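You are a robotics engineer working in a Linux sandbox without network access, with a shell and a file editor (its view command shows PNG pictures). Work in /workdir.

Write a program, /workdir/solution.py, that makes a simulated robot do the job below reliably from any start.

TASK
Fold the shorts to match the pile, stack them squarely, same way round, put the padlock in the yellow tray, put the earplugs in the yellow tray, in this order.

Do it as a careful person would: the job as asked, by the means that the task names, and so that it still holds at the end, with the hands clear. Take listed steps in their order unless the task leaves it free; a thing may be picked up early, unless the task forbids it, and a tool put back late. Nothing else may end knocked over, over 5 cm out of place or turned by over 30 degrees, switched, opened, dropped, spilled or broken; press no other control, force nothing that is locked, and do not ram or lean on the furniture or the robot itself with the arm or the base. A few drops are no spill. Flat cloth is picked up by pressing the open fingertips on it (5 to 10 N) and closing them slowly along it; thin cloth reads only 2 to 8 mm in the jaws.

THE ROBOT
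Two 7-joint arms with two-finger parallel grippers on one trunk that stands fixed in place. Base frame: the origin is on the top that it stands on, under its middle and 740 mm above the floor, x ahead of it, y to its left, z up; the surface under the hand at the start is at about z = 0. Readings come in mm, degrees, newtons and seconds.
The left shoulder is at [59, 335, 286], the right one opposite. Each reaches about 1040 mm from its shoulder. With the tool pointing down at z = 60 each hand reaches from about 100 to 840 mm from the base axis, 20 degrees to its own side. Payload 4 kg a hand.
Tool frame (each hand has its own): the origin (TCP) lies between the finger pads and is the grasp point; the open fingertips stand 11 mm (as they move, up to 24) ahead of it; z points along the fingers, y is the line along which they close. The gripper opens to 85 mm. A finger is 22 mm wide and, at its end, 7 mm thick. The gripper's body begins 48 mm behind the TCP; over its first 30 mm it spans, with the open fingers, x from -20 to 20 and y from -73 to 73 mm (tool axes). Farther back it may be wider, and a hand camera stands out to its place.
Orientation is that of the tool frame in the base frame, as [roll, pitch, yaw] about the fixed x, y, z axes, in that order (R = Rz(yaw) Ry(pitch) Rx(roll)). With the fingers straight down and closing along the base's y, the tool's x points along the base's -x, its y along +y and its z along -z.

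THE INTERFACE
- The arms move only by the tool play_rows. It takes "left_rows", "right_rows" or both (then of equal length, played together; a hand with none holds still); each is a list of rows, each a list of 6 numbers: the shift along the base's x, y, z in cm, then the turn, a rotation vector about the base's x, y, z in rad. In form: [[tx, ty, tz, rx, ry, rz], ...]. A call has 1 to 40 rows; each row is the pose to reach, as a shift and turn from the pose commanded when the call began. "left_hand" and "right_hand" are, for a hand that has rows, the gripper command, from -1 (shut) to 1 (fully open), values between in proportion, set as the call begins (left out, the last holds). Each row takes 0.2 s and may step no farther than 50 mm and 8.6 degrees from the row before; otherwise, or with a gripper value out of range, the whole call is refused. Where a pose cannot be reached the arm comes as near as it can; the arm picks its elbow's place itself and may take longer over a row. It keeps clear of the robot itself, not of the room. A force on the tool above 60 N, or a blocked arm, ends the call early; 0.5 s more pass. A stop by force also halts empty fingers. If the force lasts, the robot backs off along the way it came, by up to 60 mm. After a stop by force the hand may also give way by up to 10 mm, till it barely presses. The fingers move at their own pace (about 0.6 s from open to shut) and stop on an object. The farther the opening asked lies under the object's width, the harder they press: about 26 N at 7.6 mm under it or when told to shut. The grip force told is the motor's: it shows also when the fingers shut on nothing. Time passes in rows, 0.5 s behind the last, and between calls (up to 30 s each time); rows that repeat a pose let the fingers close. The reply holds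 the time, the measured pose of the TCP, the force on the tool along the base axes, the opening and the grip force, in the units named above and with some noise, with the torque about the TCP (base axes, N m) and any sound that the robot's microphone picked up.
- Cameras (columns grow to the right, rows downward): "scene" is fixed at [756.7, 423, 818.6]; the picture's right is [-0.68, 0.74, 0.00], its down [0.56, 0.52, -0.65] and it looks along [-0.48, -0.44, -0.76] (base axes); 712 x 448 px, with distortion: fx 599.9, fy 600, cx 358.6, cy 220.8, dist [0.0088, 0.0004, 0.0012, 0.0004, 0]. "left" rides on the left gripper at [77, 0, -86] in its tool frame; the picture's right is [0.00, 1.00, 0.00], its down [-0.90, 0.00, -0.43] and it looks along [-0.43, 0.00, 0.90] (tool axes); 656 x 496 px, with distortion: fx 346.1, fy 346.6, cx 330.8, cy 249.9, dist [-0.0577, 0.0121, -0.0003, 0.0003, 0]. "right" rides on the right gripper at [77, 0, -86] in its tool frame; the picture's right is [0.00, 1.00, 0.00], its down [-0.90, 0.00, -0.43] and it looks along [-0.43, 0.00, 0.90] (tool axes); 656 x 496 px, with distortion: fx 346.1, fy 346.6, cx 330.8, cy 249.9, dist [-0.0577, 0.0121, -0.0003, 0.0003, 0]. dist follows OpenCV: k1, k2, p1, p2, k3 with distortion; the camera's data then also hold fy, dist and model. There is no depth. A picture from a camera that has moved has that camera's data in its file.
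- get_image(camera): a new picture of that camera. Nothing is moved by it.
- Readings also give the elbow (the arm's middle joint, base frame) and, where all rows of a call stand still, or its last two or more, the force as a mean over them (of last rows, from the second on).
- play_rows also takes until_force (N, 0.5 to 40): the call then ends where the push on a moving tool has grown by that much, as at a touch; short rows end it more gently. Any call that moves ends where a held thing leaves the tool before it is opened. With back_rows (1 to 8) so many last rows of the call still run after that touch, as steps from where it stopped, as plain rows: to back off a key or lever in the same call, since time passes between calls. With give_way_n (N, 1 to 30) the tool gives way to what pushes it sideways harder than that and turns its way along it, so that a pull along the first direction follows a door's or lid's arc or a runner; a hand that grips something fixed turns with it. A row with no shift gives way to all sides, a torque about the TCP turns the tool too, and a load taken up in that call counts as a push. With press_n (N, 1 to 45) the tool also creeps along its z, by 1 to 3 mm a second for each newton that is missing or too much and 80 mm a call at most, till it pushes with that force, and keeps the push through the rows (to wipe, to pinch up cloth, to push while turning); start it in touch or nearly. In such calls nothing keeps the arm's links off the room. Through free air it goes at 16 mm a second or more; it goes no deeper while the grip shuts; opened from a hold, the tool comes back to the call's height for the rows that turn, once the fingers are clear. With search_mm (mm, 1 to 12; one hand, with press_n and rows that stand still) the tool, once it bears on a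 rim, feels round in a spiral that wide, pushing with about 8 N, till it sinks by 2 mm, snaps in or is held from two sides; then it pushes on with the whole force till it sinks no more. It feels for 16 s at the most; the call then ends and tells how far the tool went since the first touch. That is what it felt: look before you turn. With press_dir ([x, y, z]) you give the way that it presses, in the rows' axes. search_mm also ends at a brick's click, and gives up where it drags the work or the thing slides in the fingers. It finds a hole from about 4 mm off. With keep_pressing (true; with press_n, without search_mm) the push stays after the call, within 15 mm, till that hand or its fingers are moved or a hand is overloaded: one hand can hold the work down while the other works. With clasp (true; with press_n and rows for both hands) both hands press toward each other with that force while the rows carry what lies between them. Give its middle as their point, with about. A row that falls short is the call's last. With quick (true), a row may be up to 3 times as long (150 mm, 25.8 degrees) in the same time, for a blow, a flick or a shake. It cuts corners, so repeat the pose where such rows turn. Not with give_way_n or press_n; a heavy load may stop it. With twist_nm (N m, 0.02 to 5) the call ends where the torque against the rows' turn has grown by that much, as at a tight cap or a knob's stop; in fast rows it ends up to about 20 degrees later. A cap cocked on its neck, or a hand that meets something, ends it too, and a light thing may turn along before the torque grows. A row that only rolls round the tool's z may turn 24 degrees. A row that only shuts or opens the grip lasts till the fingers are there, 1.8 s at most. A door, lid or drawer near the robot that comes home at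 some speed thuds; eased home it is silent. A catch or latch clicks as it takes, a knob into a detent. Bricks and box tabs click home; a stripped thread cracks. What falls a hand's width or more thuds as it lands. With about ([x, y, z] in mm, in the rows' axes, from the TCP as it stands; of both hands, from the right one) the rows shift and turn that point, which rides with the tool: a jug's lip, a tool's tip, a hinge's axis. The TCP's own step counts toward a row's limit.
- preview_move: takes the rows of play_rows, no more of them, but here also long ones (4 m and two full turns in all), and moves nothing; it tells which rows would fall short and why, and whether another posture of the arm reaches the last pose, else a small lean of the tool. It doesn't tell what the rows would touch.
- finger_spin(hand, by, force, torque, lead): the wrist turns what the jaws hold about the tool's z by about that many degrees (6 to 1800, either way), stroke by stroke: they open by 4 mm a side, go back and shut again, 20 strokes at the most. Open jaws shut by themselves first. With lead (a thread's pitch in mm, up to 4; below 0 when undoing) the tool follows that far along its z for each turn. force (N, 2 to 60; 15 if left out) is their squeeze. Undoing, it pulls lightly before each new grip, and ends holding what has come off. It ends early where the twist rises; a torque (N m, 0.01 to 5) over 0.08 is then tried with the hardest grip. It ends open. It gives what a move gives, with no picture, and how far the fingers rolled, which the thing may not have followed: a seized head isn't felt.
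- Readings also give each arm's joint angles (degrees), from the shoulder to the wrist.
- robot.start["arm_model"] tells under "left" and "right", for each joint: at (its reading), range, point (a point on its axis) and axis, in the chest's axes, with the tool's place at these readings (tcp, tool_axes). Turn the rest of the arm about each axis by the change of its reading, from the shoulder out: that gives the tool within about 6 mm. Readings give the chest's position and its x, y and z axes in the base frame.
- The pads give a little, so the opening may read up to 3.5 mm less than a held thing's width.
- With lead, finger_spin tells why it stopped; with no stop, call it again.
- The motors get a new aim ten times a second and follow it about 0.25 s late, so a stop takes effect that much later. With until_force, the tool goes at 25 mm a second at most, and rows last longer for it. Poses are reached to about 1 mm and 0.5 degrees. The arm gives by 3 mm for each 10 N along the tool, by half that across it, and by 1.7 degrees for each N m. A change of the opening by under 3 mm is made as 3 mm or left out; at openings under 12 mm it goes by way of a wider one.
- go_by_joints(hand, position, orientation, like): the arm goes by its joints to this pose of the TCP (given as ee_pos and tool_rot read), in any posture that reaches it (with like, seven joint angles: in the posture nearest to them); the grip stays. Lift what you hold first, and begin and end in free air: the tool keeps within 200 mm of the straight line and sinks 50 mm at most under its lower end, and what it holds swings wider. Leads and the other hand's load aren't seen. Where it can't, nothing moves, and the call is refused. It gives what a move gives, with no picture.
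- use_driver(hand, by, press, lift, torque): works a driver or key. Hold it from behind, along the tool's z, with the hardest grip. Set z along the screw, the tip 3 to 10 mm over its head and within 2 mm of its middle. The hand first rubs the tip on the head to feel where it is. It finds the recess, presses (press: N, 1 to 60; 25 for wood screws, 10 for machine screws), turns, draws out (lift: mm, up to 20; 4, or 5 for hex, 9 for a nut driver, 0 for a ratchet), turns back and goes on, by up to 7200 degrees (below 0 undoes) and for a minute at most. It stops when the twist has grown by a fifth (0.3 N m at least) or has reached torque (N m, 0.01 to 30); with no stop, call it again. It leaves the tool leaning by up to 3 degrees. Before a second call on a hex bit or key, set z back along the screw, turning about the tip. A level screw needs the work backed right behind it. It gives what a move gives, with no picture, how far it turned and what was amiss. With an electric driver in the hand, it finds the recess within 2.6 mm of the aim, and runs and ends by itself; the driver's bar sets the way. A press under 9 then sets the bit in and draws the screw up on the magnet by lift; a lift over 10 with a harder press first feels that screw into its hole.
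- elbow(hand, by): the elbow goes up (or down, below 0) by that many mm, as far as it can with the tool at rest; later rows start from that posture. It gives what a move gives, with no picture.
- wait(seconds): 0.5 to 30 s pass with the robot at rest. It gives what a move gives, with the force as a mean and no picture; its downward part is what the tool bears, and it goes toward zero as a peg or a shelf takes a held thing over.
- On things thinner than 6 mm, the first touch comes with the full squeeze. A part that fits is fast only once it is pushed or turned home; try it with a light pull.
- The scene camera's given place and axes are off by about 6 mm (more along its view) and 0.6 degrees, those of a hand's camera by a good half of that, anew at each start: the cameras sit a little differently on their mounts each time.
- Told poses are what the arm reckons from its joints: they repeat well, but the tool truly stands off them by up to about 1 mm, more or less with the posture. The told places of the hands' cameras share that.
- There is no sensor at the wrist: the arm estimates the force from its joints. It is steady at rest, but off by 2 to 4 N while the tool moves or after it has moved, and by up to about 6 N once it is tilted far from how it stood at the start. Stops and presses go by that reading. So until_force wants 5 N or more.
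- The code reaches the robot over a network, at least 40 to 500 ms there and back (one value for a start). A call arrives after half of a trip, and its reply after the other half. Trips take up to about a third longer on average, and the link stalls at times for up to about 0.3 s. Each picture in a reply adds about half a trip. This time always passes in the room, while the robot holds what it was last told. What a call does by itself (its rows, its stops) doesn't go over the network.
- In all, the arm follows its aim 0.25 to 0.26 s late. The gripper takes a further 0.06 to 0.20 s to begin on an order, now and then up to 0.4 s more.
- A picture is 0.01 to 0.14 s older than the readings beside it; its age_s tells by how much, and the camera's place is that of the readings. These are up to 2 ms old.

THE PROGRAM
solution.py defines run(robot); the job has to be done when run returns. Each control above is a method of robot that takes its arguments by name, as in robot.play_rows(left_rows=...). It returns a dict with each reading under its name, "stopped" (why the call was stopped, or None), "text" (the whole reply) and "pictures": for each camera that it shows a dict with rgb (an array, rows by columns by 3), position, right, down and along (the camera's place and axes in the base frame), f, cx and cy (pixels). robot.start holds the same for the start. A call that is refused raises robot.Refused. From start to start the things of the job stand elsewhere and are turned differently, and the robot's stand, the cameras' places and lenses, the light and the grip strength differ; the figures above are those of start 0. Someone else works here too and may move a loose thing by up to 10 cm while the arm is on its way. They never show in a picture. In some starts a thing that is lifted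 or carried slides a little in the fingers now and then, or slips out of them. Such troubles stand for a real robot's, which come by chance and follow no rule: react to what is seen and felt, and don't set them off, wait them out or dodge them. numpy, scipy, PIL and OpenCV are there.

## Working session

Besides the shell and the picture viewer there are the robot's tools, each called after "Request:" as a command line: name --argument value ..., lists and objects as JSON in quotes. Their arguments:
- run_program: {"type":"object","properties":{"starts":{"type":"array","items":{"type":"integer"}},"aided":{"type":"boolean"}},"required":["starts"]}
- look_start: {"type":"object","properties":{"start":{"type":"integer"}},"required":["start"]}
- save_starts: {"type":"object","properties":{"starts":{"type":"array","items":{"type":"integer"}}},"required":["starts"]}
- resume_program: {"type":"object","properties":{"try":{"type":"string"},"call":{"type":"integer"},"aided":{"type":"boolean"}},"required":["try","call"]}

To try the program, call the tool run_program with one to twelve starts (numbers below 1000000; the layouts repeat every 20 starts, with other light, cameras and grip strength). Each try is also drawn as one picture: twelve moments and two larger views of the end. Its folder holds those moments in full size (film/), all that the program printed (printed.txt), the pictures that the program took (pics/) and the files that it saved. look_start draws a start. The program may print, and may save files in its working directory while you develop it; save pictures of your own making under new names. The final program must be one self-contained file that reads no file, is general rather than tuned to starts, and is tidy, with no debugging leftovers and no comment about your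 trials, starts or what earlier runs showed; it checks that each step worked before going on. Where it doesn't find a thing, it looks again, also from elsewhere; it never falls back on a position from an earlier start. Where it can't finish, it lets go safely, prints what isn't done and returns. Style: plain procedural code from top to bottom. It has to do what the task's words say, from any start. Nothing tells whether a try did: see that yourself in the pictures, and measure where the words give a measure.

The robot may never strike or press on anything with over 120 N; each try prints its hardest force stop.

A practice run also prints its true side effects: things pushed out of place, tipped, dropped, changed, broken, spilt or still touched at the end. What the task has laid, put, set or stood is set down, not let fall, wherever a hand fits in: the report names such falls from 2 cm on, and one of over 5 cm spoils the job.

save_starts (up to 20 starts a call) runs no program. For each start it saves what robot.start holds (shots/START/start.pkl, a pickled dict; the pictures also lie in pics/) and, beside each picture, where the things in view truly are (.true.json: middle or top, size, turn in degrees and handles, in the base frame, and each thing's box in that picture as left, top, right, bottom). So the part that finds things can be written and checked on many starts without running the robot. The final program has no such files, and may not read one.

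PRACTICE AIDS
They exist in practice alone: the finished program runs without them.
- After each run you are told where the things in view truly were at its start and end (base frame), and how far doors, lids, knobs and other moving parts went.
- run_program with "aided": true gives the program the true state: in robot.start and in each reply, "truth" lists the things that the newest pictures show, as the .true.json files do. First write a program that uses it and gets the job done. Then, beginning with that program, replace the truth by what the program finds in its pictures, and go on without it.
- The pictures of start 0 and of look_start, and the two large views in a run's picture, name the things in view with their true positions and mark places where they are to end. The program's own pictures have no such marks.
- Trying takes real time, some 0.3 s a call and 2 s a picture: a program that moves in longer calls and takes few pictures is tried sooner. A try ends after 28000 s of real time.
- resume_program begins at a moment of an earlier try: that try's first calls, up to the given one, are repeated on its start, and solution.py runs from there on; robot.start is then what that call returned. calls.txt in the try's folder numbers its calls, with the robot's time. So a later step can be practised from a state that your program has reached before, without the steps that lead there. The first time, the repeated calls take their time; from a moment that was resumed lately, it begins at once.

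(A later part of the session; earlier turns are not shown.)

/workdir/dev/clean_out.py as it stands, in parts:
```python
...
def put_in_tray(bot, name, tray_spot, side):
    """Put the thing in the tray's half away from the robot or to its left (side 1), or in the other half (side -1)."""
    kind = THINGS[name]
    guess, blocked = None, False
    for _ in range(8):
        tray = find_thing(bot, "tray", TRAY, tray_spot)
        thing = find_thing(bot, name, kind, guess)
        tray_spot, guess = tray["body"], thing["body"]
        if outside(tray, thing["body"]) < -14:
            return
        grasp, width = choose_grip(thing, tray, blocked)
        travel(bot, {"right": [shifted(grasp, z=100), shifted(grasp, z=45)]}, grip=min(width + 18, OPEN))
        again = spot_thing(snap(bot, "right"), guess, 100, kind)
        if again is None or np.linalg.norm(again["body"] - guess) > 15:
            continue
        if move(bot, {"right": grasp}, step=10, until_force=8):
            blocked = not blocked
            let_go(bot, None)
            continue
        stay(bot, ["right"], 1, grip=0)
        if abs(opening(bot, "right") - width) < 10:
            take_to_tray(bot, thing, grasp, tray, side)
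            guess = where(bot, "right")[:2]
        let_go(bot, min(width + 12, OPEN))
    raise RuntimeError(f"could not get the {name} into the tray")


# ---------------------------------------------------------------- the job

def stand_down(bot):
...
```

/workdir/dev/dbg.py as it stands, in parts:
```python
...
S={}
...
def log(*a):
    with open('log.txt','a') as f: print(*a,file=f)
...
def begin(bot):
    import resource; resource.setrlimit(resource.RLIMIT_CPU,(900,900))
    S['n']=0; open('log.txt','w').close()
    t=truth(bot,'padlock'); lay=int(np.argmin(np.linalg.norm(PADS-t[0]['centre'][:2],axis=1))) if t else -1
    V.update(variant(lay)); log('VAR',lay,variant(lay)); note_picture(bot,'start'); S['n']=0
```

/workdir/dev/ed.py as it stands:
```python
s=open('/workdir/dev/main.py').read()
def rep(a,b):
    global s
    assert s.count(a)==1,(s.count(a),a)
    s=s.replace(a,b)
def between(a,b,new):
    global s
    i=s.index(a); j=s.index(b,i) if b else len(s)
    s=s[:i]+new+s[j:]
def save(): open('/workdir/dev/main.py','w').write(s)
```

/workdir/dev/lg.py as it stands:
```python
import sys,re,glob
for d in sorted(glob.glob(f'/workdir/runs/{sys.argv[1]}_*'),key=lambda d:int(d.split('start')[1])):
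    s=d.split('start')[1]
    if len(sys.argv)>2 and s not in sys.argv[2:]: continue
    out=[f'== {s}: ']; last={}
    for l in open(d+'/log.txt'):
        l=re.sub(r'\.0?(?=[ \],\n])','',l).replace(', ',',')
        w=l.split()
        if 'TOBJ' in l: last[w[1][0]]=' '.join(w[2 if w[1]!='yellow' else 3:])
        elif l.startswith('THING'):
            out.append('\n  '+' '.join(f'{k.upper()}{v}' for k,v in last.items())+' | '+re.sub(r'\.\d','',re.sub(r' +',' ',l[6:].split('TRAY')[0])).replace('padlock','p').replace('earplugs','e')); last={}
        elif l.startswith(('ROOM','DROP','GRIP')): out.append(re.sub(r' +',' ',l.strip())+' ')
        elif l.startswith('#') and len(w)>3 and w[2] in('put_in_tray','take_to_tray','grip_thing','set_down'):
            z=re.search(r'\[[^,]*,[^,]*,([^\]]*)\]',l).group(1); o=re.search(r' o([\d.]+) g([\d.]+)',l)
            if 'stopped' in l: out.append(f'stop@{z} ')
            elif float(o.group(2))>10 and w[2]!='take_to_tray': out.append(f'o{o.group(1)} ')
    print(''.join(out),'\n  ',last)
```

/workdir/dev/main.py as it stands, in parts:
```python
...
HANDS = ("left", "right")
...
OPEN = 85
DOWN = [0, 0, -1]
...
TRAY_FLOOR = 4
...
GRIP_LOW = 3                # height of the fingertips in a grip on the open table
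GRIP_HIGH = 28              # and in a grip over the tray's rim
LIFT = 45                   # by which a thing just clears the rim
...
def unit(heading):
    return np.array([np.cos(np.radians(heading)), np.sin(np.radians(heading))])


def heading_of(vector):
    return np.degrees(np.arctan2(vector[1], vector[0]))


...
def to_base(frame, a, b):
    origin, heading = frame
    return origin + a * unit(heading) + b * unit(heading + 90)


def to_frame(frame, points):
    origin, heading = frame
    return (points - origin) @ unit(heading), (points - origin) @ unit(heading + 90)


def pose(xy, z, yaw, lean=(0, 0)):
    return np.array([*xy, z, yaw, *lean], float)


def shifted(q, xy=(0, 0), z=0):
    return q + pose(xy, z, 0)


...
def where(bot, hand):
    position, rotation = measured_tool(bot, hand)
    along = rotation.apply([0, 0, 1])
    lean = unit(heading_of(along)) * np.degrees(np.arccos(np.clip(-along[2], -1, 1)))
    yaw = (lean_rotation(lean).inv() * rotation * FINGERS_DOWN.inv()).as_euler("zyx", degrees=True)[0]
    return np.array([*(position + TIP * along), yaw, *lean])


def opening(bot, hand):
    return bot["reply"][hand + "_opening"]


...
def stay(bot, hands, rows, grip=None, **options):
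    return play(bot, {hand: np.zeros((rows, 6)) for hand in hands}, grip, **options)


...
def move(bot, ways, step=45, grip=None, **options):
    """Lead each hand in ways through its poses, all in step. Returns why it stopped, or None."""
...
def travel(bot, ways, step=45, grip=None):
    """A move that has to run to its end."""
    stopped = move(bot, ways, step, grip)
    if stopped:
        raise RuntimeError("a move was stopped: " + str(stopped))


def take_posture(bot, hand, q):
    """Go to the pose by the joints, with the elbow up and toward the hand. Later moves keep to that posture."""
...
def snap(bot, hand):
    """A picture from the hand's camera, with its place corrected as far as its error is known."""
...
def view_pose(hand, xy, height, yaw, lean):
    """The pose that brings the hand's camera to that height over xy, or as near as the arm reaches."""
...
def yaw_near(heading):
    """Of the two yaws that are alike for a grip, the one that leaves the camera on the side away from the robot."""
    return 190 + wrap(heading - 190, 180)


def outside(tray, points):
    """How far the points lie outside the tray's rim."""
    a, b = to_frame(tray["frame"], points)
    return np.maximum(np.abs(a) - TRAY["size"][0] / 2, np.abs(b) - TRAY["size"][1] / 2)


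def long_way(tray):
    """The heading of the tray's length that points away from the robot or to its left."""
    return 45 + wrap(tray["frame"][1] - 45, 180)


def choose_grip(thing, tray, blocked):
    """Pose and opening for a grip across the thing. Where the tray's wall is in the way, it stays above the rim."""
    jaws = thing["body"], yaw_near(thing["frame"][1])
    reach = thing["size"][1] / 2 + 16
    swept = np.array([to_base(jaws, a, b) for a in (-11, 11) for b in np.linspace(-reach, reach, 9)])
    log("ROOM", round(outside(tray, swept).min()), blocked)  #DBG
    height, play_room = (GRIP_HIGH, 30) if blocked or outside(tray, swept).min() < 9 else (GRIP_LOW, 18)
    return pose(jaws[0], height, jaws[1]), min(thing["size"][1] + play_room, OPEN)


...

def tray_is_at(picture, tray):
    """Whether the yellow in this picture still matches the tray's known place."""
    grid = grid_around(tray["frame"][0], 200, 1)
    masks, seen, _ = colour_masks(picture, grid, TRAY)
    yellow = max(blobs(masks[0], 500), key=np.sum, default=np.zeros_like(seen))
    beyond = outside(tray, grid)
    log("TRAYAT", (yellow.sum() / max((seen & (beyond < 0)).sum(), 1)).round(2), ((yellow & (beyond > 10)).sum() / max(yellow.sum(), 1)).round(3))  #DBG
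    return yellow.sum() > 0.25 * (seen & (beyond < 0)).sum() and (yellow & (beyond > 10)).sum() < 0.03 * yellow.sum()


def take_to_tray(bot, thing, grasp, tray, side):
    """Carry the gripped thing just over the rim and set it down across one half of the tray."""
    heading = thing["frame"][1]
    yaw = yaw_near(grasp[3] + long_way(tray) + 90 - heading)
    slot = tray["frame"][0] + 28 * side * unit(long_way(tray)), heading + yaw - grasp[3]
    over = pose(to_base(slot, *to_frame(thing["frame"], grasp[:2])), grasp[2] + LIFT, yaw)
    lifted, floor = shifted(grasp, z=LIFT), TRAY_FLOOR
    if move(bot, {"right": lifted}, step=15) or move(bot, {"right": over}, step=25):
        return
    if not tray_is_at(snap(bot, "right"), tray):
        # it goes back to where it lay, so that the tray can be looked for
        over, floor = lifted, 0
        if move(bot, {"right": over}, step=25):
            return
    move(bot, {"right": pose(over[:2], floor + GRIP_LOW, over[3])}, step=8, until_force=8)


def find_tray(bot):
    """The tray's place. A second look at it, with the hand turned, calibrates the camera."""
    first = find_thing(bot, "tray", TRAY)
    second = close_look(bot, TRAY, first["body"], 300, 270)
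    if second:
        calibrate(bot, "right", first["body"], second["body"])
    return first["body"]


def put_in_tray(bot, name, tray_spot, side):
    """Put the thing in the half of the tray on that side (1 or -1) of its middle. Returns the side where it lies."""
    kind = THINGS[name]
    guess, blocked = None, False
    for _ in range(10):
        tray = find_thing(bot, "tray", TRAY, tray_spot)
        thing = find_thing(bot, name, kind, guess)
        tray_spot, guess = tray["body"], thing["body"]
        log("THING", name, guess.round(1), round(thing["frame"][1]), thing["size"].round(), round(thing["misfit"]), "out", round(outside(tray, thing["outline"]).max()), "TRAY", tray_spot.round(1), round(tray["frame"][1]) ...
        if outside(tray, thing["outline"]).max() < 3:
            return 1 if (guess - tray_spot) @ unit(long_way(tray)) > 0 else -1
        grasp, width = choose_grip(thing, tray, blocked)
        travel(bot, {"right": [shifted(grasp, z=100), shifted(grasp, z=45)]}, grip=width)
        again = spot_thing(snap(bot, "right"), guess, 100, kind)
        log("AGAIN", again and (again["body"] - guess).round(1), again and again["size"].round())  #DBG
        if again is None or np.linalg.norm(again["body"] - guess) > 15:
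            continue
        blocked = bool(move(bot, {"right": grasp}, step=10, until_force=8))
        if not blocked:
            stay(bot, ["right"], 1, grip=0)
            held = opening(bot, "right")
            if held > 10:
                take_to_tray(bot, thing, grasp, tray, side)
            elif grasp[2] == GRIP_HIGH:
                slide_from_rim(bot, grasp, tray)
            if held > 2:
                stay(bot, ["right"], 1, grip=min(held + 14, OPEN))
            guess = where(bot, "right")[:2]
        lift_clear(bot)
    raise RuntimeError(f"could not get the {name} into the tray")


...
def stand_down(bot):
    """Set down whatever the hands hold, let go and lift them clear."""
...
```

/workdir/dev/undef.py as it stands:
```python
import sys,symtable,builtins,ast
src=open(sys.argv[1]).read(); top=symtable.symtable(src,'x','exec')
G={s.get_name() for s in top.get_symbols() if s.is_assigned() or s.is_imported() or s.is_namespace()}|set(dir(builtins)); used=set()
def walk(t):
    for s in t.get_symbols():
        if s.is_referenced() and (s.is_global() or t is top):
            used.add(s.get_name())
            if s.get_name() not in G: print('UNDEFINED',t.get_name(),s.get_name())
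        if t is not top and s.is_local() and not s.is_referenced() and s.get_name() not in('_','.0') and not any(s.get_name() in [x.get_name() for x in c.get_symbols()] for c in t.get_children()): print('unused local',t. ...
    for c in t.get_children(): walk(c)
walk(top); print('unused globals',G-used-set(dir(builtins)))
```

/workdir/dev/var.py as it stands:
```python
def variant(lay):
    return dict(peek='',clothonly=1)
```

```bash
cd /workdir && cat > /tmp/e.py <<'EOF'
exec(open('/workdir/dev/ed.py').read())
between('def choose_grip(','def tray_is_at(','''def choose_grip(thing, tray, blocks):
    """Pose and opening for a grip across the thing, or by turns along it once the fingers have been blocked.

    Where the tray's wall is in their way or between them, they stay above the rim.
    """
    middle, heading = thing["frame"]
    if blocks % 2:
        xy, height, yaw, width = middle, GRIP_LOW - 4, yaw_near(heading + 90), thing["size"][0]
    else:
        xy, height, yaw, width = thing["body"], GRIP_LOW, yaw_near(heading), thing["size"][1]
    swept = np.array([to_base((xy, yaw), a, b * (width / 2 + 16)) for a in (-11, 11) for b in np.linspace(-1, 1, 9)])
    log("ROOM", round(outside(tray, swept).min()), blocks)  #DBG
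    if outside(tray, swept).min() < 4 + 5 * blocks:
        return pose(xy, GRIP_HIGH, yaw), min(width + 30, OPEN)
    return pose(xy, height, yaw), min(width + 18, OPEN)


def slide_from_wall(bot, thing, yaw, tray):
    """Set the shut fingertips on a thing that lies lower than the rim, and slide it away from the tray's wall."""
    beyond = outside(tray, thing["body"])
    down = [pose(thing["body"], z, yaw) for z in (GRIP_HIGH, 10)]
    if abs(beyond) > 13 and move(bot, {"right": down}, step=8, until_force=6):
        away = 35 * np.sign(beyond) * unit(heading_of(thing["body"] - tray["frame"][0]))
        log("GRIP slide", where(bot, "right")[2].round(), away.round())  #DBG
        move(bot, {"right": shifted(where(bot, "right"), away)}, step=6, press_n=7, press_dir=DOWN)


''')
between('def take_to_tray(','def find_tray(','''def take_to_tray(bot, thing, grasp, tray, side):
    """Carry the gripped thing just over the rim, till it hangs across one half of the tray."""
    heading = thing["frame"][1]
    yaw = yaw_near(grasp[3] + long_way(tray) + 90 - heading)
    slot = tray["frame"][0] + 28 * side * unit(long_way(tray)), heading + yaw - grasp[3]
    lifted = shifted(grasp, z=LIFT)
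    over = pose(to_base(slot, *to_frame(thing["frame"], grasp[:2])), lifted[2], yaw)
    if move(bot, {"right": lifted}, step=15) or move(bot, {"right": over}, step=25):
        return
    if not tray_is_at(snap(bot, "right"), tray):
        # it goes back to where it lay, so that the tray can be looked for
        move(bot, {"right": lifted}, step=25)


def set_down(bot, grasp, tray):
    """If the right hand still holds its thing, lower it till it rests and let go."""
    here, held = where(bot, "right"), opening(bot, "right")
    if held > 2:
        floor = TRAY_FLOOR if outside(tray, here[:2]) < 0 else 0
        move(bot, {"right": shifted(here, z=floor + min(grasp[2], GRIP_LOW) - here[2])}, step=8, until_force=8)
        stay(bot, ["right"], 1, grip=min(held + 14, OPEN))


''')
rep('guess, blocked = None, False','guess, blocks = None, 0')
rep('choose_grip(thing, tray, blocked)','choose_grip(thing, tray, blocks)')
between('        blocked = bool(move(','    raise RuntimeError(f"could not get the {name} into','''        if move(bot, {"right": grasp}, step=10, until_force=8):
            blocks += 1
        else:
            blocks = 0
            stay(bot, ["right"], 1, grip=0)
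            if opening(bot, "right") > 10:
                take_to_tray(bot, thing, grasp, tray, side)
            elif grasp[2] == GRIP_HIGH and opening(bot, "right") < 2:
                slide_from_wall(bot, thing, grasp[3], tray)
            set_down(bot, grasp, tray)
        here = where(bot, "right")
        guess = here[:2]
        travel(bot, {"right": shifted(here, z=110 - here[2])}, step=25)
''')
save()
EOF
python3 /tmp/e.py
cat > dev/exp4.py <<'EOF'

real_take = take_to_tray
def take_to_tray(bot, thing, grasp, tray, side):
    key = S['name']
    if S.get(('dropped', key)) or key not in S['drop']:
        return real_take(bot, thing, grasp, tray, side)
    S['dropped', key] = True
    rng = S['rng']; off = rng.uniform(-14, 14); turn = rng.uniform(-50, 50)
    goal = tray['frame'][0] + 28 * side * unit(long_way(tray))
    pts = [grasp[:2] + t * (goal - grasp[:2]) for t in np.linspace(0, 1, 200)]
    xy = min(pts, key=lambda p: abs(outside(tray, p) - off))
    log('DROP', round(off), round(turn))
    move(bot, {"right": shifted(grasp, z=LIFT)}, step=15)
    move(bot, {"right": pose(xy, grasp[2] + LIFT, grasp[3] + turn)}, step=25)
    stay(bot, ["right"], 1, grip=opening(bot, "right") + 12)
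    travel(bot, {"right": shifted(where(bot, "right"), z=50)})
    stay(bot, ["right"], 1, grip=0)

def run(robot):
    bot = {"robot": robot, "reply": robot.start, "camera_error": {hand: np.zeros(2) for hand in HANDS}}
    begin(bot); S['rng'] = np.random.default_rng(int(abs(robot.start['right_ee_pos'][0] * 10))); S['drop'] = ('padlock', 'earplugs')
    take_posture(bot, "left", pose((400, 600), 260, 180))
    take_posture(bot, "right", view_pose("right", [530, -250], 380, 180, 0))
    try:
        tray_spot = find_tray(bot)
        S['name'] = 'padlock'; side = put_in_tray(bot, "padlock", tray_spot, 1)
        S['name'] = 'earplugs'; put_in_tray(bot, "earplugs", tray_spot, -side)
        print("Done.")
    except (RuntimeError, robot.Refused) as trouble:
        print("Stopped", trouble)
    stand_down(bot)
EOF
cat dev/main.py dev/dbg.py dev/var.py dev/exp4.py > solution.py; python3 -m py_compile solution.py; python3 dev/undef.py solution.py | grep -v 'unused local'
```

```text
unused globals {'run', 'time'}
```

Request:
run_program --starts '[0,1,2,12,14,15,16,10]' --aided true

```text
start 0: the program ran to its end; ended at 164 s after 105 calls; force stops 0; side effects: none; picture: runs/032_start0/film.png
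truly, at the start (base frame, mm): blue work shorts middle [372.0, 295.0, 3.0], its own corners (two of the hem, then the upper outer ends) [[610.0, -22.0, 7.0], [610.0, 612.0, 7.0], [130.0, 493.0, 7.0], [131.0, 100.0, 11.0]], the middle of its top edge [130.0, 295.0, 2.0], 100% lying open; padlock middle [598.0, -195.0, 9.0], turned -116.0 degrees; issue tray top [476.0, -206.0, 4.0], turned 4.0 degrees; earplugs middle [586.0, -81.0, 10.0], turned 82.0 degrees; yellow tray middle [476.0, -206.0, 13.0], turned 4.0 degrees
truly, at the end (base frame, mm): blue work shorts middle [372.0, 295.0, 3.0], its own corners (two of the hem, then the upper outer ends) [[610.0, -22.0, 7.0], [610.0, 612.0, 7.0], [130.0, 493.0, 7.0], [131.0, 100.0, 11.0]], the middle of its top edge [130.0, 295.0, 2.0], 100% lying open; padlock middle [474.0, -177.0, 13.0], turned 94.0 degrees; issue tray top [476.0, -206.0, 4.0], turned 4.0 degrees; earplugs middle [483.0, -236.0, 14.0], turned 95.0 degrees; yellow tray middle [476.0, -206.0, 13.0], turned 4.0 degrees
Done.

start 1: the program ran to its end; ended at 140 s after 92 calls; force stops 0; side effects: none; picture: runs/032_start1/film.png
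truly, at the start (base frame, mm): blue work shorts middle [372.0, 295.0, 3.0], its own corners (two of the hem, then the upper outer ends) [[610.0, -22.0, 7.0], [610.0, 612.0, 7.0], [130.0, 493.0, 7.0], [131.0, 100.0, 11.0]], the middle of its top edge [130.0, 295.0, 2.0], 100% lying open; padlock middle [513.0, -129.0, 9.0], turned -68.0 degrees; issue tray top [380.0, -95.0, 4.0], turned 90.0 degrees; earplugs middle [514.0, -240.0, 10.0], turned -52.0 degrees; yellow tray middle [380.0, -95.0, 13.0], turned 90.0 degrees
truly, at the end (base frame, mm): blue work shorts middle [372.0, 295.0, 3.0], its own corners (two of the hem, then the upper outer ends) [[610.0, -22.0, 7.0], [610.0, 612.0, 7.0], [130.0, 493.0, 7.0], [131.0, 100.0, 11.0]], the middle of its top edge [130.0, 295.0, 2.0], 100% lying open; padlock middle [409.0, -96.0, 13.0], turned -1.0 degrees; issue tray top [380.0, -95.0, 4.0], turned 90.0 degrees; earplugs middle [351.0, -97.0, 14.0], turned 0.0 degrees; yellow tray middle [380.0, -95.0, 13.0], turned 90.0 degrees
Done.

start 2: the program ran to its end; ended at 151 s after 108 calls; force stops 0; side effects: none; picture: runs/032_start2/film.png
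truly, at the start (base frame, mm): blue work shorts middle [372.0, 295.0, 3.0], its own corners (two of the hem, then the upper outer ends) [[610.0, -22.0, 7.0], [610.0, 612.0, 7.0], [130.0, 493.0, 7.0], [131.0, 100.0, 11.0]], the middle of its top edge [130.0, 295.0, 2.0], 100% lying open; padlock middle [536.0, -213.0, 9.0], turned -64.0 degrees; issue tray top [380.0, -95.0, 4.0], turned 90.0 degrees; earplugs middle [570.0, -129.0, 10.0], turned 12.0 degrees; yellow tray middle [380.0, -95.0, 13.0], turned 90.0 degrees
truly, at the end (base frame, mm): blue work shorts middle [372.0, 295.0, 3.0], its own corners (two of the hem, then the upper outer ends) [[610.0, -22.0, 7.0], [610.0, 612.0, 7.0], [130.0, 493.0, 7.0], [131.0, 100.0, 11.0]], the middle of its top edge [130.0, 295.0, 2.0], 100% lying open; padlock middle [408.0, -95.0, 13.0], turned 1.0 degrees; issue tray top [380.0, -95.0, 4.0], turned 90.0 degrees; earplugs middle [352.0, -97.0, 22.0], turned 135.0 degrees; yellow tray middle [380.0, -95.0, 13.0], turned 90.0 degrees; folded blue shorts middle [421.0, 806.0, 24.0], turned 92.0 degrees; folded blue shorts middle [427.0, 813.0, 8.0], turned 89.0 degrees
Done.

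start 12: the program ran to its end; ended at 102 s after 64 calls; force stops 0; side effects: none; picture: runs/032_start12/film.png
truly, at the start (base frame, mm): blue work shorts middle [372.0, 295.0, 3.0], its own corners (two of the hem, then the upper outer ends) [[610.0, -22.0, 7.0], [610.0, 612.0, 7.0], [130.0, 493.0, 7.0], [131.0, 100.0, 11.0]], the middle of its top edge [130.0, 295.0, 2.0], 100% lying open; padlock middle [554.0, -108.0, 9.0], turned 1.0 degrees; issue tray top [380.0, -95.0, 4.0], turned 90.0 degrees; earplugs middle [403.0, -260.0, 10.0], turned 161.0 degrees; yellow tray middle [380.0, -95.0, 13.0], turned 90.0 degrees
truly, at the end (base frame, mm): blue work shorts middle [372.0, 295.0, 3.0], its own corners (two of the hem, then the upper outer ends) [[610.0, -22.0, 7.0], [610.0, 612.0, 7.0], [130.0, 493.0, 7.0], [131.0, 100.0, 11.0]], the middle of its top edge [130.0, 295.0, 2.0], 100% lying open; padlock middle [442.0, -108.0, 25.0], turned -8.0 degrees; issue tray top [380.0, -95.0, 4.0], turned 90.0 degrees; earplugs middle [343.0, -74.0, 14.0], turned -165.0 degrees; yellow tray middle [380.0, -95.0, 13.0], turned 90.0 degrees; folded blue shorts middle [387.0, 784.0, 24.0], turned 93.0 degrees; folded blue shorts middle [392.0, 791.0, 8.0], turned 91.0 degrees
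Done.

start 14: the program ran to its end; ended at 129 s after 104 calls; force stops 0; side effects: none; picture: runs/032_start14/film.png
truly, at the start (base frame, mm): blue work shorts middle [372.0, 295.0, 3.0], its own corners (two of the hem, then the upper outer ends) [[610.0, -22.0, 7.0], [610.0, 612.0, 7.0], [130.0, 493.0, 7.0], [131.0, 100.0, 11.0]], the middle of its top edge [130.0, 295.0, 2.0], 100% lying open; padlock middle [514.0, -76.0, 9.0], turned 47.0 degrees; issue tray top [380.0, -95.0, 4.0], turned 90.0 degrees; earplugs middle [589.0, -198.0, 10.0], turned 44.0 degrees; yellow tray middle [380.0, -95.0, 13.0], turned 90.0 degrees
truly, at the end (base frame, mm): blue work shorts middle [372.0, 295.0, 3.0], its own corners (two of the hem, then the upper outer ends) [[610.0, -22.0, 7.0], [610.0, 612.0, 7.0], [130.0, 493.0, 7.0], [131.0, 100.0, 11.0]], the middle of its top edge [130.0, 295.0, 2.0], 100% lying open; padlock middle [370.0, -61.0, 37.0], turned -157.0 degrees; issue tray top [380.0, -95.0, 4.0], turned 90.0 degrees; earplugs middle [343.0, -117.0, 22.0], turned 5.0 degrees; yellow tray middle [380.0, -95.0, 13.0], turned 90.0 degrees; folded blue shorts middle [397.0, 779.0, 24.0], turned 97.0 degrees; folded blue shorts middle [401.0, 786.0, 8.0], turned 94.0 degrees
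Done.

start 15: the program ran to its end; ended at 167 s after 98 calls; force stops 0; side effects: none; picture: runs/032_start15/film.png
truly, at the start (base frame, mm): blue work shorts middle [372.0, 295.0, 3.0], its own corners (two of the hem, then the upper outer ends) [[610.0, -22.0, 7.0], [610.0, 612.0, 7.0], [130.0, 493.0, 7.0], [131.0, 100.0, 11.0]], the middle of its top edge [130.0, 295.0, 2.0], 100% lying open; padlock middle [510.0, -99.0, 9.0], turned 86.0 degrees; issue tray top [380.0, -95.0, 4.0], turned 90.0 degrees; earplugs middle [495.0, -232.0, 10.0], turned -135.0 degrees; yellow tray middle [380.0, -95.0, 13.0], turned 90.0 degrees
truly, at the end (base frame, mm): blue work shorts middle [372.0, 295.0, 3.0], its own corners (two of the hem, then the upper outer ends) [[610.0, -22.0, 7.0], [610.0, 612.0, 7.0], [130.0, 493.0, 7.0], [131.0, 100.0, 11.0]], the middle of its top edge [130.0, 295.0, 2.0], 100% lying open; padlock middle [408.0, -76.0, 37.0], turned -90.0 degrees; issue tray top [380.0, -96.0, 4.0], turned 90.0 degrees; earplugs middle [355.0, -94.0, 14.0], turned -5.0 degrees; yellow tray middle [380.0, -96.0, 13.0], turned 90.0 degrees
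Done.

start 16: the program ran to its end; ended at 113 s after 72 calls; force stops 0; side effects: none; picture: runs/032_start16/film.png
truly, at the start (base frame, mm): blue work shorts middle [372.0, 295.0, 3.0], its own corners (two of the hem, then the upper outer ends) [[610.0, -22.0, 7.0], [610.0, 612.0, 7.0], [130.0, 493.0, 7.0], [131.0, 100.0, 11.0]], the middle of its top edge [130.0, 295.0, 2.0], 100% lying open; padlock middle [524.0, -200.0, 9.0], turned -96.0 degrees; issue tray top [380.0, -95.0, 4.0], turned 90.0 degrees; earplugs middle [592.0, -117.0, 10.0], turned 100.0 degrees; yellow tray middle [380.0, -95.0, 13.0], turned 90.0 degrees
truly, at the end (base frame, mm): blue work shorts middle [372.0, 295.0, 3.0], its own corners (two of the hem, then the upper outer ends) [[610.0, -22.0, 7.0], [610.0, 612.0, 7.0], [130.0, 493.0, 7.0], [131.0, 100.0, 11.0]], the middle of its top edge [130.0, 295.0, 2.0], 100% lying open; padlock middle [428.0, -98.0, 21.0], turned -69.0 degrees; issue tray top [380.0, -95.0, 4.0], turned 90.0 degrees; earplugs middle [351.0, -93.0, 14.0], turned 180.0 degrees; yellow tray middle [380.0, -95.0, 13.0], turned 90.0 degrees; folded blue shorts middle [391.0, 809.0, 24.0], turned 98.0 degrees; folded blue shorts middle [396.0, 815.0, 8.0], turned 95.0 degrees
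Done.

start 10: the program ran to its end; ended at 126 s after 86 calls; force stops 0; side effects: none; picture: runs/032_start10/film.png
truly, at the start (base frame, mm): blue work shorts middle [372.0, 195.0, 3.0], its own corners (two of the hem, then the upper outer ends) [[610.0, -122.0, 7.0], [610.0, 512.0, 7.0], [130.0, 393.0, 7.0], [131.0, 0.0, 11.0]], the middle of its top edge [130.0, 195.0, 2.0], 100% lying open; padlock middle [580.0, -224.0, 9.0], turned 19.0 degrees; issue tray top [380.0, -195.0, 4.0], turned 90.0 degrees; earplugs middle [495.0, -201.0, 10.0], turned -168.0 degrees; yellow tray middle [380.0, -195.0, 13.0], turned 90.0 degrees
truly, at the end (base frame, mm): blue work shorts middle [372.0, 195.0, 3.0], its own corners (two of the hem, then the upper outer ends) [[610.0, -122.0, 7.0], [610.0, 512.0, 7.0], [130.0, 393.0, 7.0], [131.0, 0.0, 11.0]], the middle of its top edge [130.0, 195.0, 2.0], 100% lying open; padlock middle [408.0, -199.0, 13.0], turned -1.0 degrees; issue tray top [378.0, -195.0, 4.0], turned 90.0 degrees; earplugs middle [349.0, -195.0, 14.0], turned 0.0 degrees; yellow tray middle [378.0, -195.0, 13.0], turned 90.0 degrees
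Done.
```

```bash
cd /workdir; python3 dev/lg.py 032 | cut -c1-190
```

```text
== 0: 
  P[598,-195,9] -116 0 E[586,-81,10] 82 0 Y[476,-206,13] 4 0 | p [ 584 -188] 335 [70 40] 5 out 73 ROOM 24 0 o38.1 DROP 6 -24 o0 
  P[597,-151,9] 58 180 | p [ 583 -142] 328 [70 41] 5 out 77 ROOM 23 0 o0 o0 
  P[590,-211,9] 60 180 | p [ 577 -203] 331 [70 41] 5 out 66 ROOM 13 0 o38.1 stop@7.7 
  P[474,-177,13] 94 180 | p [ 457 -178] 365 [68 38] 3 out -24 
   | e [586 -81] 173 [59 39] 4 out 92 ROOM 43 0 o35.9 DROP -9 23 o0 
  E[514,-171,32] 110 13 | e [ 510 -177] 18 [68 46] 13 out 14 ROOM -35 0 o36.5 stop@16.6 
  E[483,-236,14] 95 0 | e [ 482 -236] 5 [60 41] 5 out -24  
   {}
== 1: 
  P[513,-129,9] -68 0 E[514,-240,10] -52 0 Y[380,-95,13] 90 0 | p [ 498 -136] 382 [69 39] 4 out 65 ROOM 20 0 o38 DROP -13 20 stop@48.5 o0 
  P[513,-130,9] -68 0 | p [ 497 -136] 382 [69 40] 4 out 65 ROOM 20 0 o38 o38 
  P[407,-96,13] 0 0 | p [ 405 -112] 450 [67 36] 2 out -25 
   | e [ 513 -240] 37 [57 38] 2 out 117 ROOM 52 0 o35.9 DROP 3 7 o0 
  E[407,-170,25] 0 37 | e [ 401 -170] 90 [53 47] 12 out 44 ROOM 6 0 o35.9 o35.9 
  E[351,-97,14] 0 0 P[409,-96,13] -1 0 | e [350 -98] 90 [58 39] 3 out -26  
   {}
== 2: 
  P[536,-213,9] -64 0 E[570,-129,10] 12 0 Y[380,-95,13] 90 0 | p [ 521 -220 ] 387 [69 38] 4 out 91 ROOM 42 0 o38 DROP -3 9 o0 
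  P[484,-132,9] -10 0 | p [ 482 -148] 441 [68 38] 3 out 47 ROOM -6 0 o0 o0 
  P[489,-232,9] -22 0 | p [ 484 -247] 429 [68 39] 3 out 115 ROOM 71 0 o38 o38 
  P[408,-95,13] 1 0 | p [ 408 -111] 92 [66 36] 2 out -25 
   | e [ 570 -129] 103 [56 38] 2 out 139 ROOM 79 0 o36 DROP 6 9 o0 
  E[477,-107,18] -75 90 | e [ 475 -109] 106 [61 32] 7 out 40 ROOM -13 0 o20.1 stop@31.7 
  E[352,-97,22] 135 90 | e [ 350 -101] 92 [62 27] 9 out -20  
   {}
== 10: 
  P[580,-224,9] 19 0 E[495,-201,10] -168 0 Y[380,-195,13] 90 0 | p [ 584 -238] 108 [68 40] 3 out 154 ROOM 93 0 o38 DROP 12 5 o0 
  P[492,-179,28] -8 0 E[496,-200,10] -169 0 | p [ 485 -192] 444 [72 44] 7 out 55 ROOM -7 0 o38 stop@12.1 
  P[407,-199,13] 0 0 | p [ 405 -214] 450 [67 36] 2 out -22 
   | e [ 495 -199] 101 [56 39] 3 out 65 ROOM 5 0 o35.9 DROP -1 -20 o0 
  P[405,-199,13] 0 0 E[514,-213,10] -13 180 Y[378,-195,13] 90 0 | e [ 512 -213] 77 [56 39] 3 out 85 ROOM 25 0 o35.9 o35.9 
  E[349,-195,14] 0 180 P[408,-199,13] -1 0 | e [ 348 -194] 90 [58 39] 3 out -27  
   {}
== 12: 
  P[554,-108,9] 1 0 E[403,-260,10] 161 0 Y[380,-95,13] 90 0 | p [ 552 -124 ] 450 [66 36] 2 out 117 ROOM 65 0 o38 DROP -1 22 o0 
  P[442,-108,25] -8 59 | p [ 441 -130] 83 [70 16] 14 out -3 
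   | e [ 402 -260] 71 [55 38] 2 out 138 ROOM 86 0 o36 DROP -10 30 o0 
  E[343,-74,14] -165 180 | e [340 -74] 106 [58 41] 5 out -5  
   {}
== 14: 
  P[514,-76,9] 47 0 E[589,-198,10] 44 0 Y[380,-95,13] 90 0 | p [526 -86] 137 [69 39] 4 out 95 ROOM 38 0 o38.1 DROP 11 1 o0 
  P[492,-92,33] 179 90 | p [490 -93 ] 180 [79 22] 11 out 57 ROOM 24 0 o16.7 o16.7 
  P[408,-74,37] -90 90 | p [404 -77] 90 [74 16] 18 out -21 
   | e [ 589 -197] 135 [55 37] 1 out 165 ROOM 102 0 o36 DROP 6 49 o0 
  E[497,-140,28] 144 90 | e [ 490 -139] 144 [49 29] 7 out 61 ROOM 9 0 o20.4 stop@38.6 
  P[370,-61,37] -157 90 E[343,-117,22] 5 90 | e [ 341 -121] 31 [70 46] 22 out 0  
   {}
== 15: 
  P[510,-99,9] 86 0 E[495,-232,10] -135 0 Y[380,-95,13] 90 0 | p [527 -99] 175 [69 39] 4 out 89 ROOM 58 0 o37.9 DROP 14 -29 o0 
  P[501,-96,33] -171 90 | p [500 -97] 189 [80 21] 13 out 67 ROOM 29 0 o16.8 o16.8 
  P[408,-75,37] -90 90 | p [406 -78] 98 [75 16] 18 out -23 
   | e [ 496 -232] 135 [56 37] 1 out 111 ROOM 54 0 o36 DROP -5 -2 o0 
  E[416,-128,26] -143 24 | e [ 414 -127] 127 [61 43] 7 out 9 ROOM -39 0 o38.4 stop@23.1 
  E[355,-94,14] -5 0 P[408,-76,37] -90 90 Y[380,-96,13] 90 0 | e [355 -94] 85 [58 39] 3 out -28  
   {}
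== 16: 
  P[524,-200,9] -96 0 E[592,-117,10] 100 0 Y[380,-95,13] 90 0 | p [ 508 -198] 354 [67 36] 2 out 70 ROOM 44 0 o38 DROP -9 -41 o0 
  P[428,-98,22] -69 17 | p [ 412 -102] 382 [66 35] 3 out -24 
   | e [ 592 -117] 9 [55 36] 0 out 167 ROOM 122 0 o35.9 DROP 6 -37 o0 
  E[480,-108,24] 66 35 | e [ 473 -107] 156 [61 40] 7 out 53 ROOM -5 0 o36.5 stop@32.4 
  P[428,-98,21] -69 17 E[351,-93,14] 180 0 | e [350 -92] 90 [54 37] 1 out -27  
   {}
```

```bash
cd /workdir && python3 - <<'EOF'
s=open('dev/exp4.py').read()
s=s.replace("off = rng.uniform(-14, 14); turn = rng.uniform(-50, 50)","off = rng.uniform(23, 31)")
s=s.replace("    log('DROP'","    n = unit(heading_of([outside(tray, xy + [1, 0]) - outside(tray, xy), outside(tray, xy + [0, 1]) - outside(tray, xy)]))\n    turn = yaw_near(heading_of(n) + 90 + rng.uniform(-15, 15)) - grasp[3]\n    log('DROP'")
s=s.replace("    stay(bot, [\"right\"], 1, grip=opening","    move(bot, {\"right\": pose(xy + 20 * n, grasp[2] + LIFT, grasp[3] + turn)}, step=25)\n    move(bot, {\"right\": pose(xy + 20 * n, 4, grasp[3] + turn)}, step=25)\n    stay(bot, ['right'], 1, grip=opening(bot, 'right') + 10)\n    move(bot, {\"right\": pose(xy + 20 * n, 40, grasp[3] + turn)}, step=25)\n    stay(bot, ['right'], 1, grip=0)\n    move(bot, {\"right\": [pose(xy + 56 * n, 40, grasp[3] + turn), pose(xy + 56 * n, 3, grasp[3] + turn), pose(xy + 26 * n, 3, grasp[3] + turn), pose(xy + 40 * n, 3, grasp[3] + turn)]}, step=10)\n    stay(bot, [\"right\"], 1, grip=opening")
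s=s.replace("def run(robot):","real_choose = choose_grip\ndef choose_grip(thing, tray, blocks):\n    if S['along'] and S.get(('dropped', S['name'])) and not S.get(('al', S['name'])):\n        S['al', S['name']] = True; blocks = 1\n    return real_choose(thing, tray, blocks)\n\ndef run(robot):")
s=s.replace("    take_posture(bot, \"left\"","    S['along'] = S['rng'].random() < 0.35; log('GRIP along', S['along'])\n    take_posture(bot, \"left\"")
open('dev/exp5.py','w').write(s)
EOF
cat dev/main.py dev/dbg.py dev/var.py dev/exp5.py > solution.py; python3 -m py_compile solution.py
```

```text
(no output)
```

Request:
run_program --starts '[3,4,7,8,11,17]' --aided true

```text
start 3: the program ran to its end; ended at 159 s after 111 calls; force stops 0; side effects: none; picture: runs/033_start3/film.png
truly, at the start (base frame, mm): blue work shorts middle [372.0, 195.0, 3.0], its own corners (two of the hem, then the upper outer ends) [[610.0, -122.0, 7.0], [610.0, 512.0, 7.0], [130.0, 393.0, 7.0], [131.0, 0.0, 11.0]], the middle of its top edge [130.0, 195.0, 2.0], 100% lying open; padlock middle [544.0, -240.0, 9.0], turned 69.0 degrees; issue tray top [380.0, -195.0, 4.0], turned 90.0 degrees; earplugs middle [541.0, -174.0, 10.0], turned 86.0 degrees; yellow tray middle [380.0, -195.0, 13.0], turned 90.0 degrees
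truly, at the end (base frame, mm): blue work shorts middle [372.0, 195.0, 3.0], its own corners (two of the hem, then the upper outer ends) [[610.0, -122.0, 7.0], [610.0, 512.0, 7.0], [130.0, 393.0, 7.0], [131.0, 0.0, 11.0]], the middle of its top edge [130.0, 195.0, 2.0], 100% lying open; padlock middle [409.0, -193.0, 13.0], turned 180.0 degrees; issue tray top [380.0, -195.0, 4.0], turned 90.0 degrees; earplugs middle [352.0, -194.0, 14.0], turned 180.0 degrees; yellow tray middle [380.0, -195.0, 13.0], turned 90.0 degrees; folded blue shorts middle [393.0, 731.0, 24.0], turned 69.0 degrees
Done.

start 4: the program ran to its end; ended at 161 s after 100 calls; force stops 0; side effects: none; picture: runs/033_start4/film.png
truly, at the start (base frame, mm): blue work shorts middle [372.0, 145.0, 3.0], its own corners (two of the hem, then the upper outer ends) [[610.0, -172.0, 7.0], [610.0, 462.0, 7.0], [130.0, 343.0, 7.0], [131.0, -50.0, 11.0]], the middle of its top edge [130.0, 145.0, 2.0], 100% lying open; padlock middle [522.0, -288.0, 9.0], turned -1.0 degrees; issue tray top [380.0, -245.0, 4.0], turned 90.0 degrees; earplugs middle [591.0, -358.0, 10.0], turned 145.0 degrees; yellow tray middle [380.0, -245.0, 13.0], turned 90.0 degrees
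truly, at the end (base frame, mm): blue work shorts middle [372.0, 145.0, 3.0], its own corners (two of the hem, then the upper outer ends) [[610.0, -172.0, 7.0], [610.0, 462.0, 7.0], [130.0, 343.0, 7.0], [131.0, -50.0, 11.0]], the middle of its top edge [130.0, 145.0, 2.0], 100% lying open; padlock middle [407.0, -244.0, 13.0], turned -1.0 degrees; issue tray top [380.0, -245.0, 4.0], turned 90.0 degrees; earplugs middle [353.0, -244.0, 14.0], turned 180.0 degrees; yellow tray middle [380.0, -245.0, 13.0], turned 90.0 degrees
Done.

start 7: the program ran to its end; ended at 202 s after 122 calls; force stops 0; side effects: none; picture: runs/033_start7/film.png
truly, at the start (base frame, mm): blue work shorts middle [372.0, 295.0, 3.0], its own corners (two of the hem, then the upper outer ends) [[610.0, -22.0, 7.0], [610.0, 612.0, 7.0], [130.0, 493.0, 7.0], [131.0, 100.0, 11.0]], the middle of its top edge [130.0, 295.0, 2.0], 100% lying open; padlock middle [563.0, -235.0, 9.0], turned 135.0 degrees; issue tray top [380.0, -95.0, 4.0], turned 90.0 degrees; earplugs middle [583.0, -117.0, 10.0], turned 100.0 degrees; yellow tray middle [380.0, -95.0, 13.0], turned 90.0 degrees
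truly, at the end (base frame, mm): blue work shorts middle [372.0, 295.0, 3.0], its own corners (two of the hem, then the upper outer ends) [[610.0, -22.0, 7.0], [610.0, 612.0, 7.0], [130.0, 493.0, 7.0], [131.0, 100.0, 11.0]], the middle of its top edge [130.0, 295.0, 2.0], 100% lying open; padlock middle [410.0, -92.0, 13.0], turned -179.0 degrees; issue tray top [380.0, -95.0, 4.0], turned 90.0 degrees; earplugs middle [353.0, -95.0, 14.0], turned 180.0 degrees; yellow tray middle [380.0, -95.0, 13.0], turned 90.0 degrees; folded blue shorts middle [339.0, 823.0, 24.0], turned 107.0 degrees
Done.

start 8: the program ran to its end; ended at 179 s after 120 calls; force stops 0; side effects: none; picture: runs/033_start8/film.png
truly, at the start (base frame, mm): blue work shorts middle [372.0, 95.0, 3.0], its own corners (two of the hem, then the upper outer ends) [[610.0, -222.0, 7.0], [610.0, 412.0, 7.0], [130.0, 293.0, 7.0], [131.0, -100.0, 11.0]], the middle of its top edge [130.0, 95.0, 2.0], 100% lying open; padlock middle [612.0, -283.0, 9.0], turned -137.0 degrees; issue tray top [380.0, -295.0, 4.0], turned 90.0 degrees; earplugs middle [512.0, -266.0, 10.0], turned 79.0 degrees; yellow tray middle [380.0, -295.0, 13.0], turned 90.0 degrees
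truly, at the end (base frame, mm): blue work shorts middle [372.0, 95.0, 3.0], its own corners (two of the hem, then the upper outer ends) [[610.0, -222.0, 6.0], [610.0, 412.0, 6.0], [130.0, 294.0, 7.0], [131.0, -100.0, 11.0]], the middle of its top edge [130.0, 95.0, 2.0], 100% lying open; padlock middle [412.0, -299.0, 13.0], turned 0.0 degrees; issue tray top [380.0, -295.0, 4.0], turned 90.0 degrees; earplugs middle [352.0, -294.0, 14.0], turned -180.0 degrees; yellow tray middle [380.0, -295.0, 13.0], turned 90.0 degrees; folded blue shorts middle [387.0, 636.0, 24.0], turned 88.0 degrees; folded blue shorts middle [392.0, 642.0, 8.0], turned 86.0 degrees
Done.

start 11: the program ran to its end; ended at 239 s after 130 calls; force stops 0; side effects: none; picture: runs/033_start11/film.png
truly, at the start (base frame, mm): blue work shorts middle [372.0, 195.0, 3.0], its own corners (two of the hem, then the upper outer ends) [[610.0, -122.0, 7.0], [610.0, 512.0, 7.0], [130.0, 393.0, 7.0], [131.0, 0.0, 11.0]], the middle of its top edge [130.0, 195.0, 2.0], 100% lying open; padlock middle [555.0, -269.0, 9.0], turned -85.0 degrees; issue tray top [380.0, -195.0, 4.0], turned 90.0 degrees; earplugs middle [562.0, -195.0, 10.0], turned 31.0 degrees; yellow tray middle [380.0, -195.0, 13.0], turned 90.0 degrees
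truly, at the end (base frame, mm): blue work shorts middle [372.0, 195.0, 3.0], its own corners (two of the hem, then the upper outer ends) [[610.0, -122.0, 7.0], [610.0, 512.0, 7.0], [130.0, 393.0, 7.0], [131.0, 0.0, 11.0]], the middle of its top edge [130.0, 195.0, 2.0], 100% lying open; padlock middle [409.0, -198.0, 13.0], turned -2.0 degrees; issue tray top [379.0, -195.0, 4.0], turned 89.0 degrees; earplugs middle [351.0, -193.0, 14.0], turned 179.0 degrees; yellow tray middle [379.0, -195.0, 13.0], turned 89.0 degrees
Done.

start 17: the program ran to its end; ended at 253 s after 133 calls; force stops 0; side effects: none; picture: runs/033_start17/film.png
truly, at the start (base frame, mm): blue work shorts middle [372.0, 195.0, 3.0], its own corners (two of the hem, then the upper outer ends) [[610.0, -122.0, 7.0], [610.0, 512.0, 7.0], [130.0, 393.0, 7.0], [131.0, 0.0, 11.0]], the middle of its top edge [130.0, 195.0, 2.0], 100% lying open; padlock middle [524.0, -198.0, 9.0], turned -12.0 degrees; issue tray top [380.0, -195.0, 4.0], turned 90.0 degrees; earplugs middle [606.0, -202.0, 10.0], turned -118.0 degrees; yellow tray middle [380.0, -195.0, 13.0], turned 90.0 degrees
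truly, at the end (base frame, mm): blue work shorts middle [372.0, 195.0, 3.0], its own corners (two of the hem, then the upper outer ends) [[610.0, -122.0, 7.0], [610.0, 512.0, 7.0], [130.0, 393.0, 7.0], [131.0, 0.0, 11.0]], the middle of its top edge [130.0, 195.0, 2.0], 100% lying open; padlock middle [409.0, -198.0, 13.0], turned 0.0 degrees; issue tray top [380.0, -195.0, 4.0], turned 90.0 degrees; earplugs middle [352.0, -195.0, 14.0], turned -180.0 degrees; yellow tray middle [380.0, -195.0, 13.0], turned 90.0 degrees
Done.
```

```bash
cd /workdir; python3 dev/lg.py 033 | cut -c1-190
```

```text
== 3: GRIP along True 
  P[544,-240,9] 69 0 E[541,-174,10] 86 0 Y[380,-195,13] 90 0 | p [ 560 -245 ] 159 [70 39] 5 out 126 ROOM 81 0 o38.1 DROP 26 98 o0 
  P[473,-234,9] 168 0 | p [ 478 -217] 257 [68 41] 3 out 43 ROOM 3 1 o0 GRIP slide 18 [34 -8] o0 
  P[506,-242,9] 168 0 | p [ 511 -225] 257 [68 40] 3 out 78 ROOM 17 0 o38.1 o38.1 
  P[409,-193,13] 180 0 | p [ 408 -176] 270 [66 36] 2 out -25 
   | e [ 543 -173] 176 [57 37] 2 out 116 ROOM 73 0 o35.9 DROP 30 90 o0 
  E[482,-179,10] 175 0 | e [ 482 -178] 84 [56 41] 5 out 49 ROOM 11 1 o54.8 o54.8 
  E[352,-194,14] 180 0 | e [ 353 -192] 90 [57 39] 3 out -28  
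   {}
== 4: GRIP along True 
  P[522,-288,9] -1 0 E[591,-358,10] 145 0 Y[380,-245,13] 90 0 | p [ 522 -304] 450 [66 38] 1 out 87 ROOM 33 0 o38 DROP 30 -2 o0 
  P[480,-268,9] -3 0 | p [ 479 -284] 450 [67 38] 2 out 44 ROOM 14 1 o63.1 o63.1 
  P[407,-244,13] -1 0 | p [ 405 -259] 450 [66 34] 4 out -27 
   | e [ 590 -357] 55 [55 37] 1 out 165 ROOM 102 0 o36.1 DROP 30 23 o0 
  E[480,-305,10] 168 0 | e [ 479 -305] 79 [55 41] 5 out 48 ROOM 12 1 o55.1 o55.1 
  E[353,-244,14] 180 0 | e [ 352 -244] 90 [55 38] 2 out -29  
   {}
== 7: GRIP along False 
  P[563,-235,9] 135 0 E[583,-117,10] 100 0 Y[380,-95,13] 90 0 | p [ 574 -224] 225 [68 37] 3 out 142 ROOM 87 0 o38 DROP 25 33 o0 
  P[473,-165,9] 169 0 | p [ 477 -149] 258 [67 39] 2 out 43 ROOM -10 0 o0 GRIP slide 18 [ 30 -17] o0 
  P[502,-180,9] 169 0 | p [ 505 -165 ] 259 [67 39] 2 out 71 ROOM 17 0 o38 o38 
  P[408,-93,13] 180 0 | p [408 -76] 270 [65 35] 3 out -25 
   | e [ 583 -116] 9 [55 36] 0 out 157 ROOM 112 0 o35.9 DROP 30 89 o0 
  E[481,-110,10] -173 0 | e [ 481 -109] 97 [55 39] 3 out 48 ROOM -11 0 o0 GRIP slide 21 [35 -5] o0 
  E[501,-113,10] -172 0 | e [ 502 -113 ] 97 [54 38] 2 out 69 ROOM 11 0 o36.5 stop@7.9 
  E[353,-95,14] 180 0 P[410,-92,13] -179 0 | e [352 -95] 90 [55 37] 1 out -28  
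   {}
== 8: GRIP along True 
  P[612,-283,9] -137 0 E[512,-266,10] 79 0 Y[380,-295,13] 90 0 | p [ 601 -271] 313 [68 39] 3 out 171 ROOM 113 0 o38 DROP 25 124 o0 
  P[525,-265,28] -13 0 E[513,-266,10] 80 0 | p [ 517 -281] 438 [72 44] 7 out 87 ROOM 44 1 o62.3 o62.3 
  P[412,-299,13] 0 0 | p [ 411 -315] 450 [67 36] 2 out -20 
   | e [ 513 -266] 170 [57 37] 2 out 90 ROOM 42 0 o36.1 DROP 27 96 o0 
  E[478,-272,10] 176 0 | e [ 478 -271] 86 [56 40] 4 out 44 ROOM 9 1 o0 GRIP slide 21 [34 8] o0 
  E[494,-270,10] 176 0 | e [ 494 -270] 86 [56 40] 4 out 61 ROOM 3 0 o0 GRIP slide 21 [34 7] o0 
  E[511,-267,10] 176 0 | e [ 512 -267] 86 [56 39] 3 out 78 ROOM 21 0 o36.1 o36.1 
  E[352,-294,14] -180 0 | e [ 352 -293] 90 [57 39] 3 out -28  
   {}
== 11: GRIP along False 
  P[555,-269,9] -85 0 E[562,-195,10] 31 0 Y[380,-195,13] 90 0 | p [ 538 -270] 365 [70 39] 5 out 103 ROOM 71 0 
  P[504,-266,9] -84 0 | p [ 487 -268] 366 [70 39] 5 out 51 ROOM 19 0 o38.1 DROP 25 -83 o0 
  P[479,-277,9] -167 0 Y[379,-195,13] 89 0 | p [ 475 -261] 283 [68 41] 3 out 46 ROOM 3 0 o0 GRIP slide 18 [ 29 -20] o0 
  P[504,-294,9] -167 0 | p [ 501 -278] 283 [68 41] 3 out 72 ROOM 21 0 o38.1 o38.1 
  P[407,-197,13] -1 0 | p [ 405 -213] 450 [66 37] 1 out -23 
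   | e [ 562 -194] 120 [57 39] 3 out 139 ROOM 74 0 o36.1 DROP 31 156 o0 
  E[480,-196,10] -175 0 | e [ 480 -196] 95 [57 41] 5 out 50 ROOM -10 0 o0 GRIP slide 21 [35 -1] o0 
  E[496,-196,10] -175 0 | e [ 497 -196] 94 [57 41] 5 out 66 ROOM 7 0 o36.1 o36.1 
  E[351,-193,14] 179 0 P[409,-198,13] -2 0 | e [ 350 -193] 90 [57 40] 4 out -28  
   {}
== 17: GRIP along False 
  P[524,-198,9] -12 0 E[606,-202,10] -118 0 Y[380,-195,13] 90 0 | p [ 521 -215] 438 [67 39] 2 out 87 ROOM 29 0 o38 DROP 31 -157 o0 
  P[484,-227,9] -168 0 E[610,-280,10] -115 0 | p [ 481 -211] 281 [68 40] 3 out 47 ROOM -11 0 o0 GRIP slide 17 [35 -6] o0 
  P[518,-232,9] -168 0 | p [ 515 -216] 281 [68 39] 3 out 81 ROOM 23 0 o38 o38 
  P[409,-198,13] 0 0 | p [ 408 -214] 450 [66 35] 3 out -23 
   | e [ 610 -281 ] 155 [56 37] 1 out 187 ROOM 131 0 o36 DROP 26 -53 o0 
  E[477,-240,10] -171 0 | e [ 476 -240] 98 [56 40] 4 out 44 ROOM -16 0 o0 GRIP slide 21 [ 32 -15] o0 
  E[493,-248,10] -171 0 | e [ 494 -248] 99 [55 39] 3 out 62 ROOM 3 0 o0 GRIP slide 21 [ 32 -15] o0 
  E[510,-256,10] -171 0 | e [ 511 -256] 99 [55 39] 3 out 78 ROOM 19 0 o36 stop@12.6 
  E[352,-195,14] -180 0 | e [ 352 -195] 90 [57 38] 2 out -28  
   {}
```

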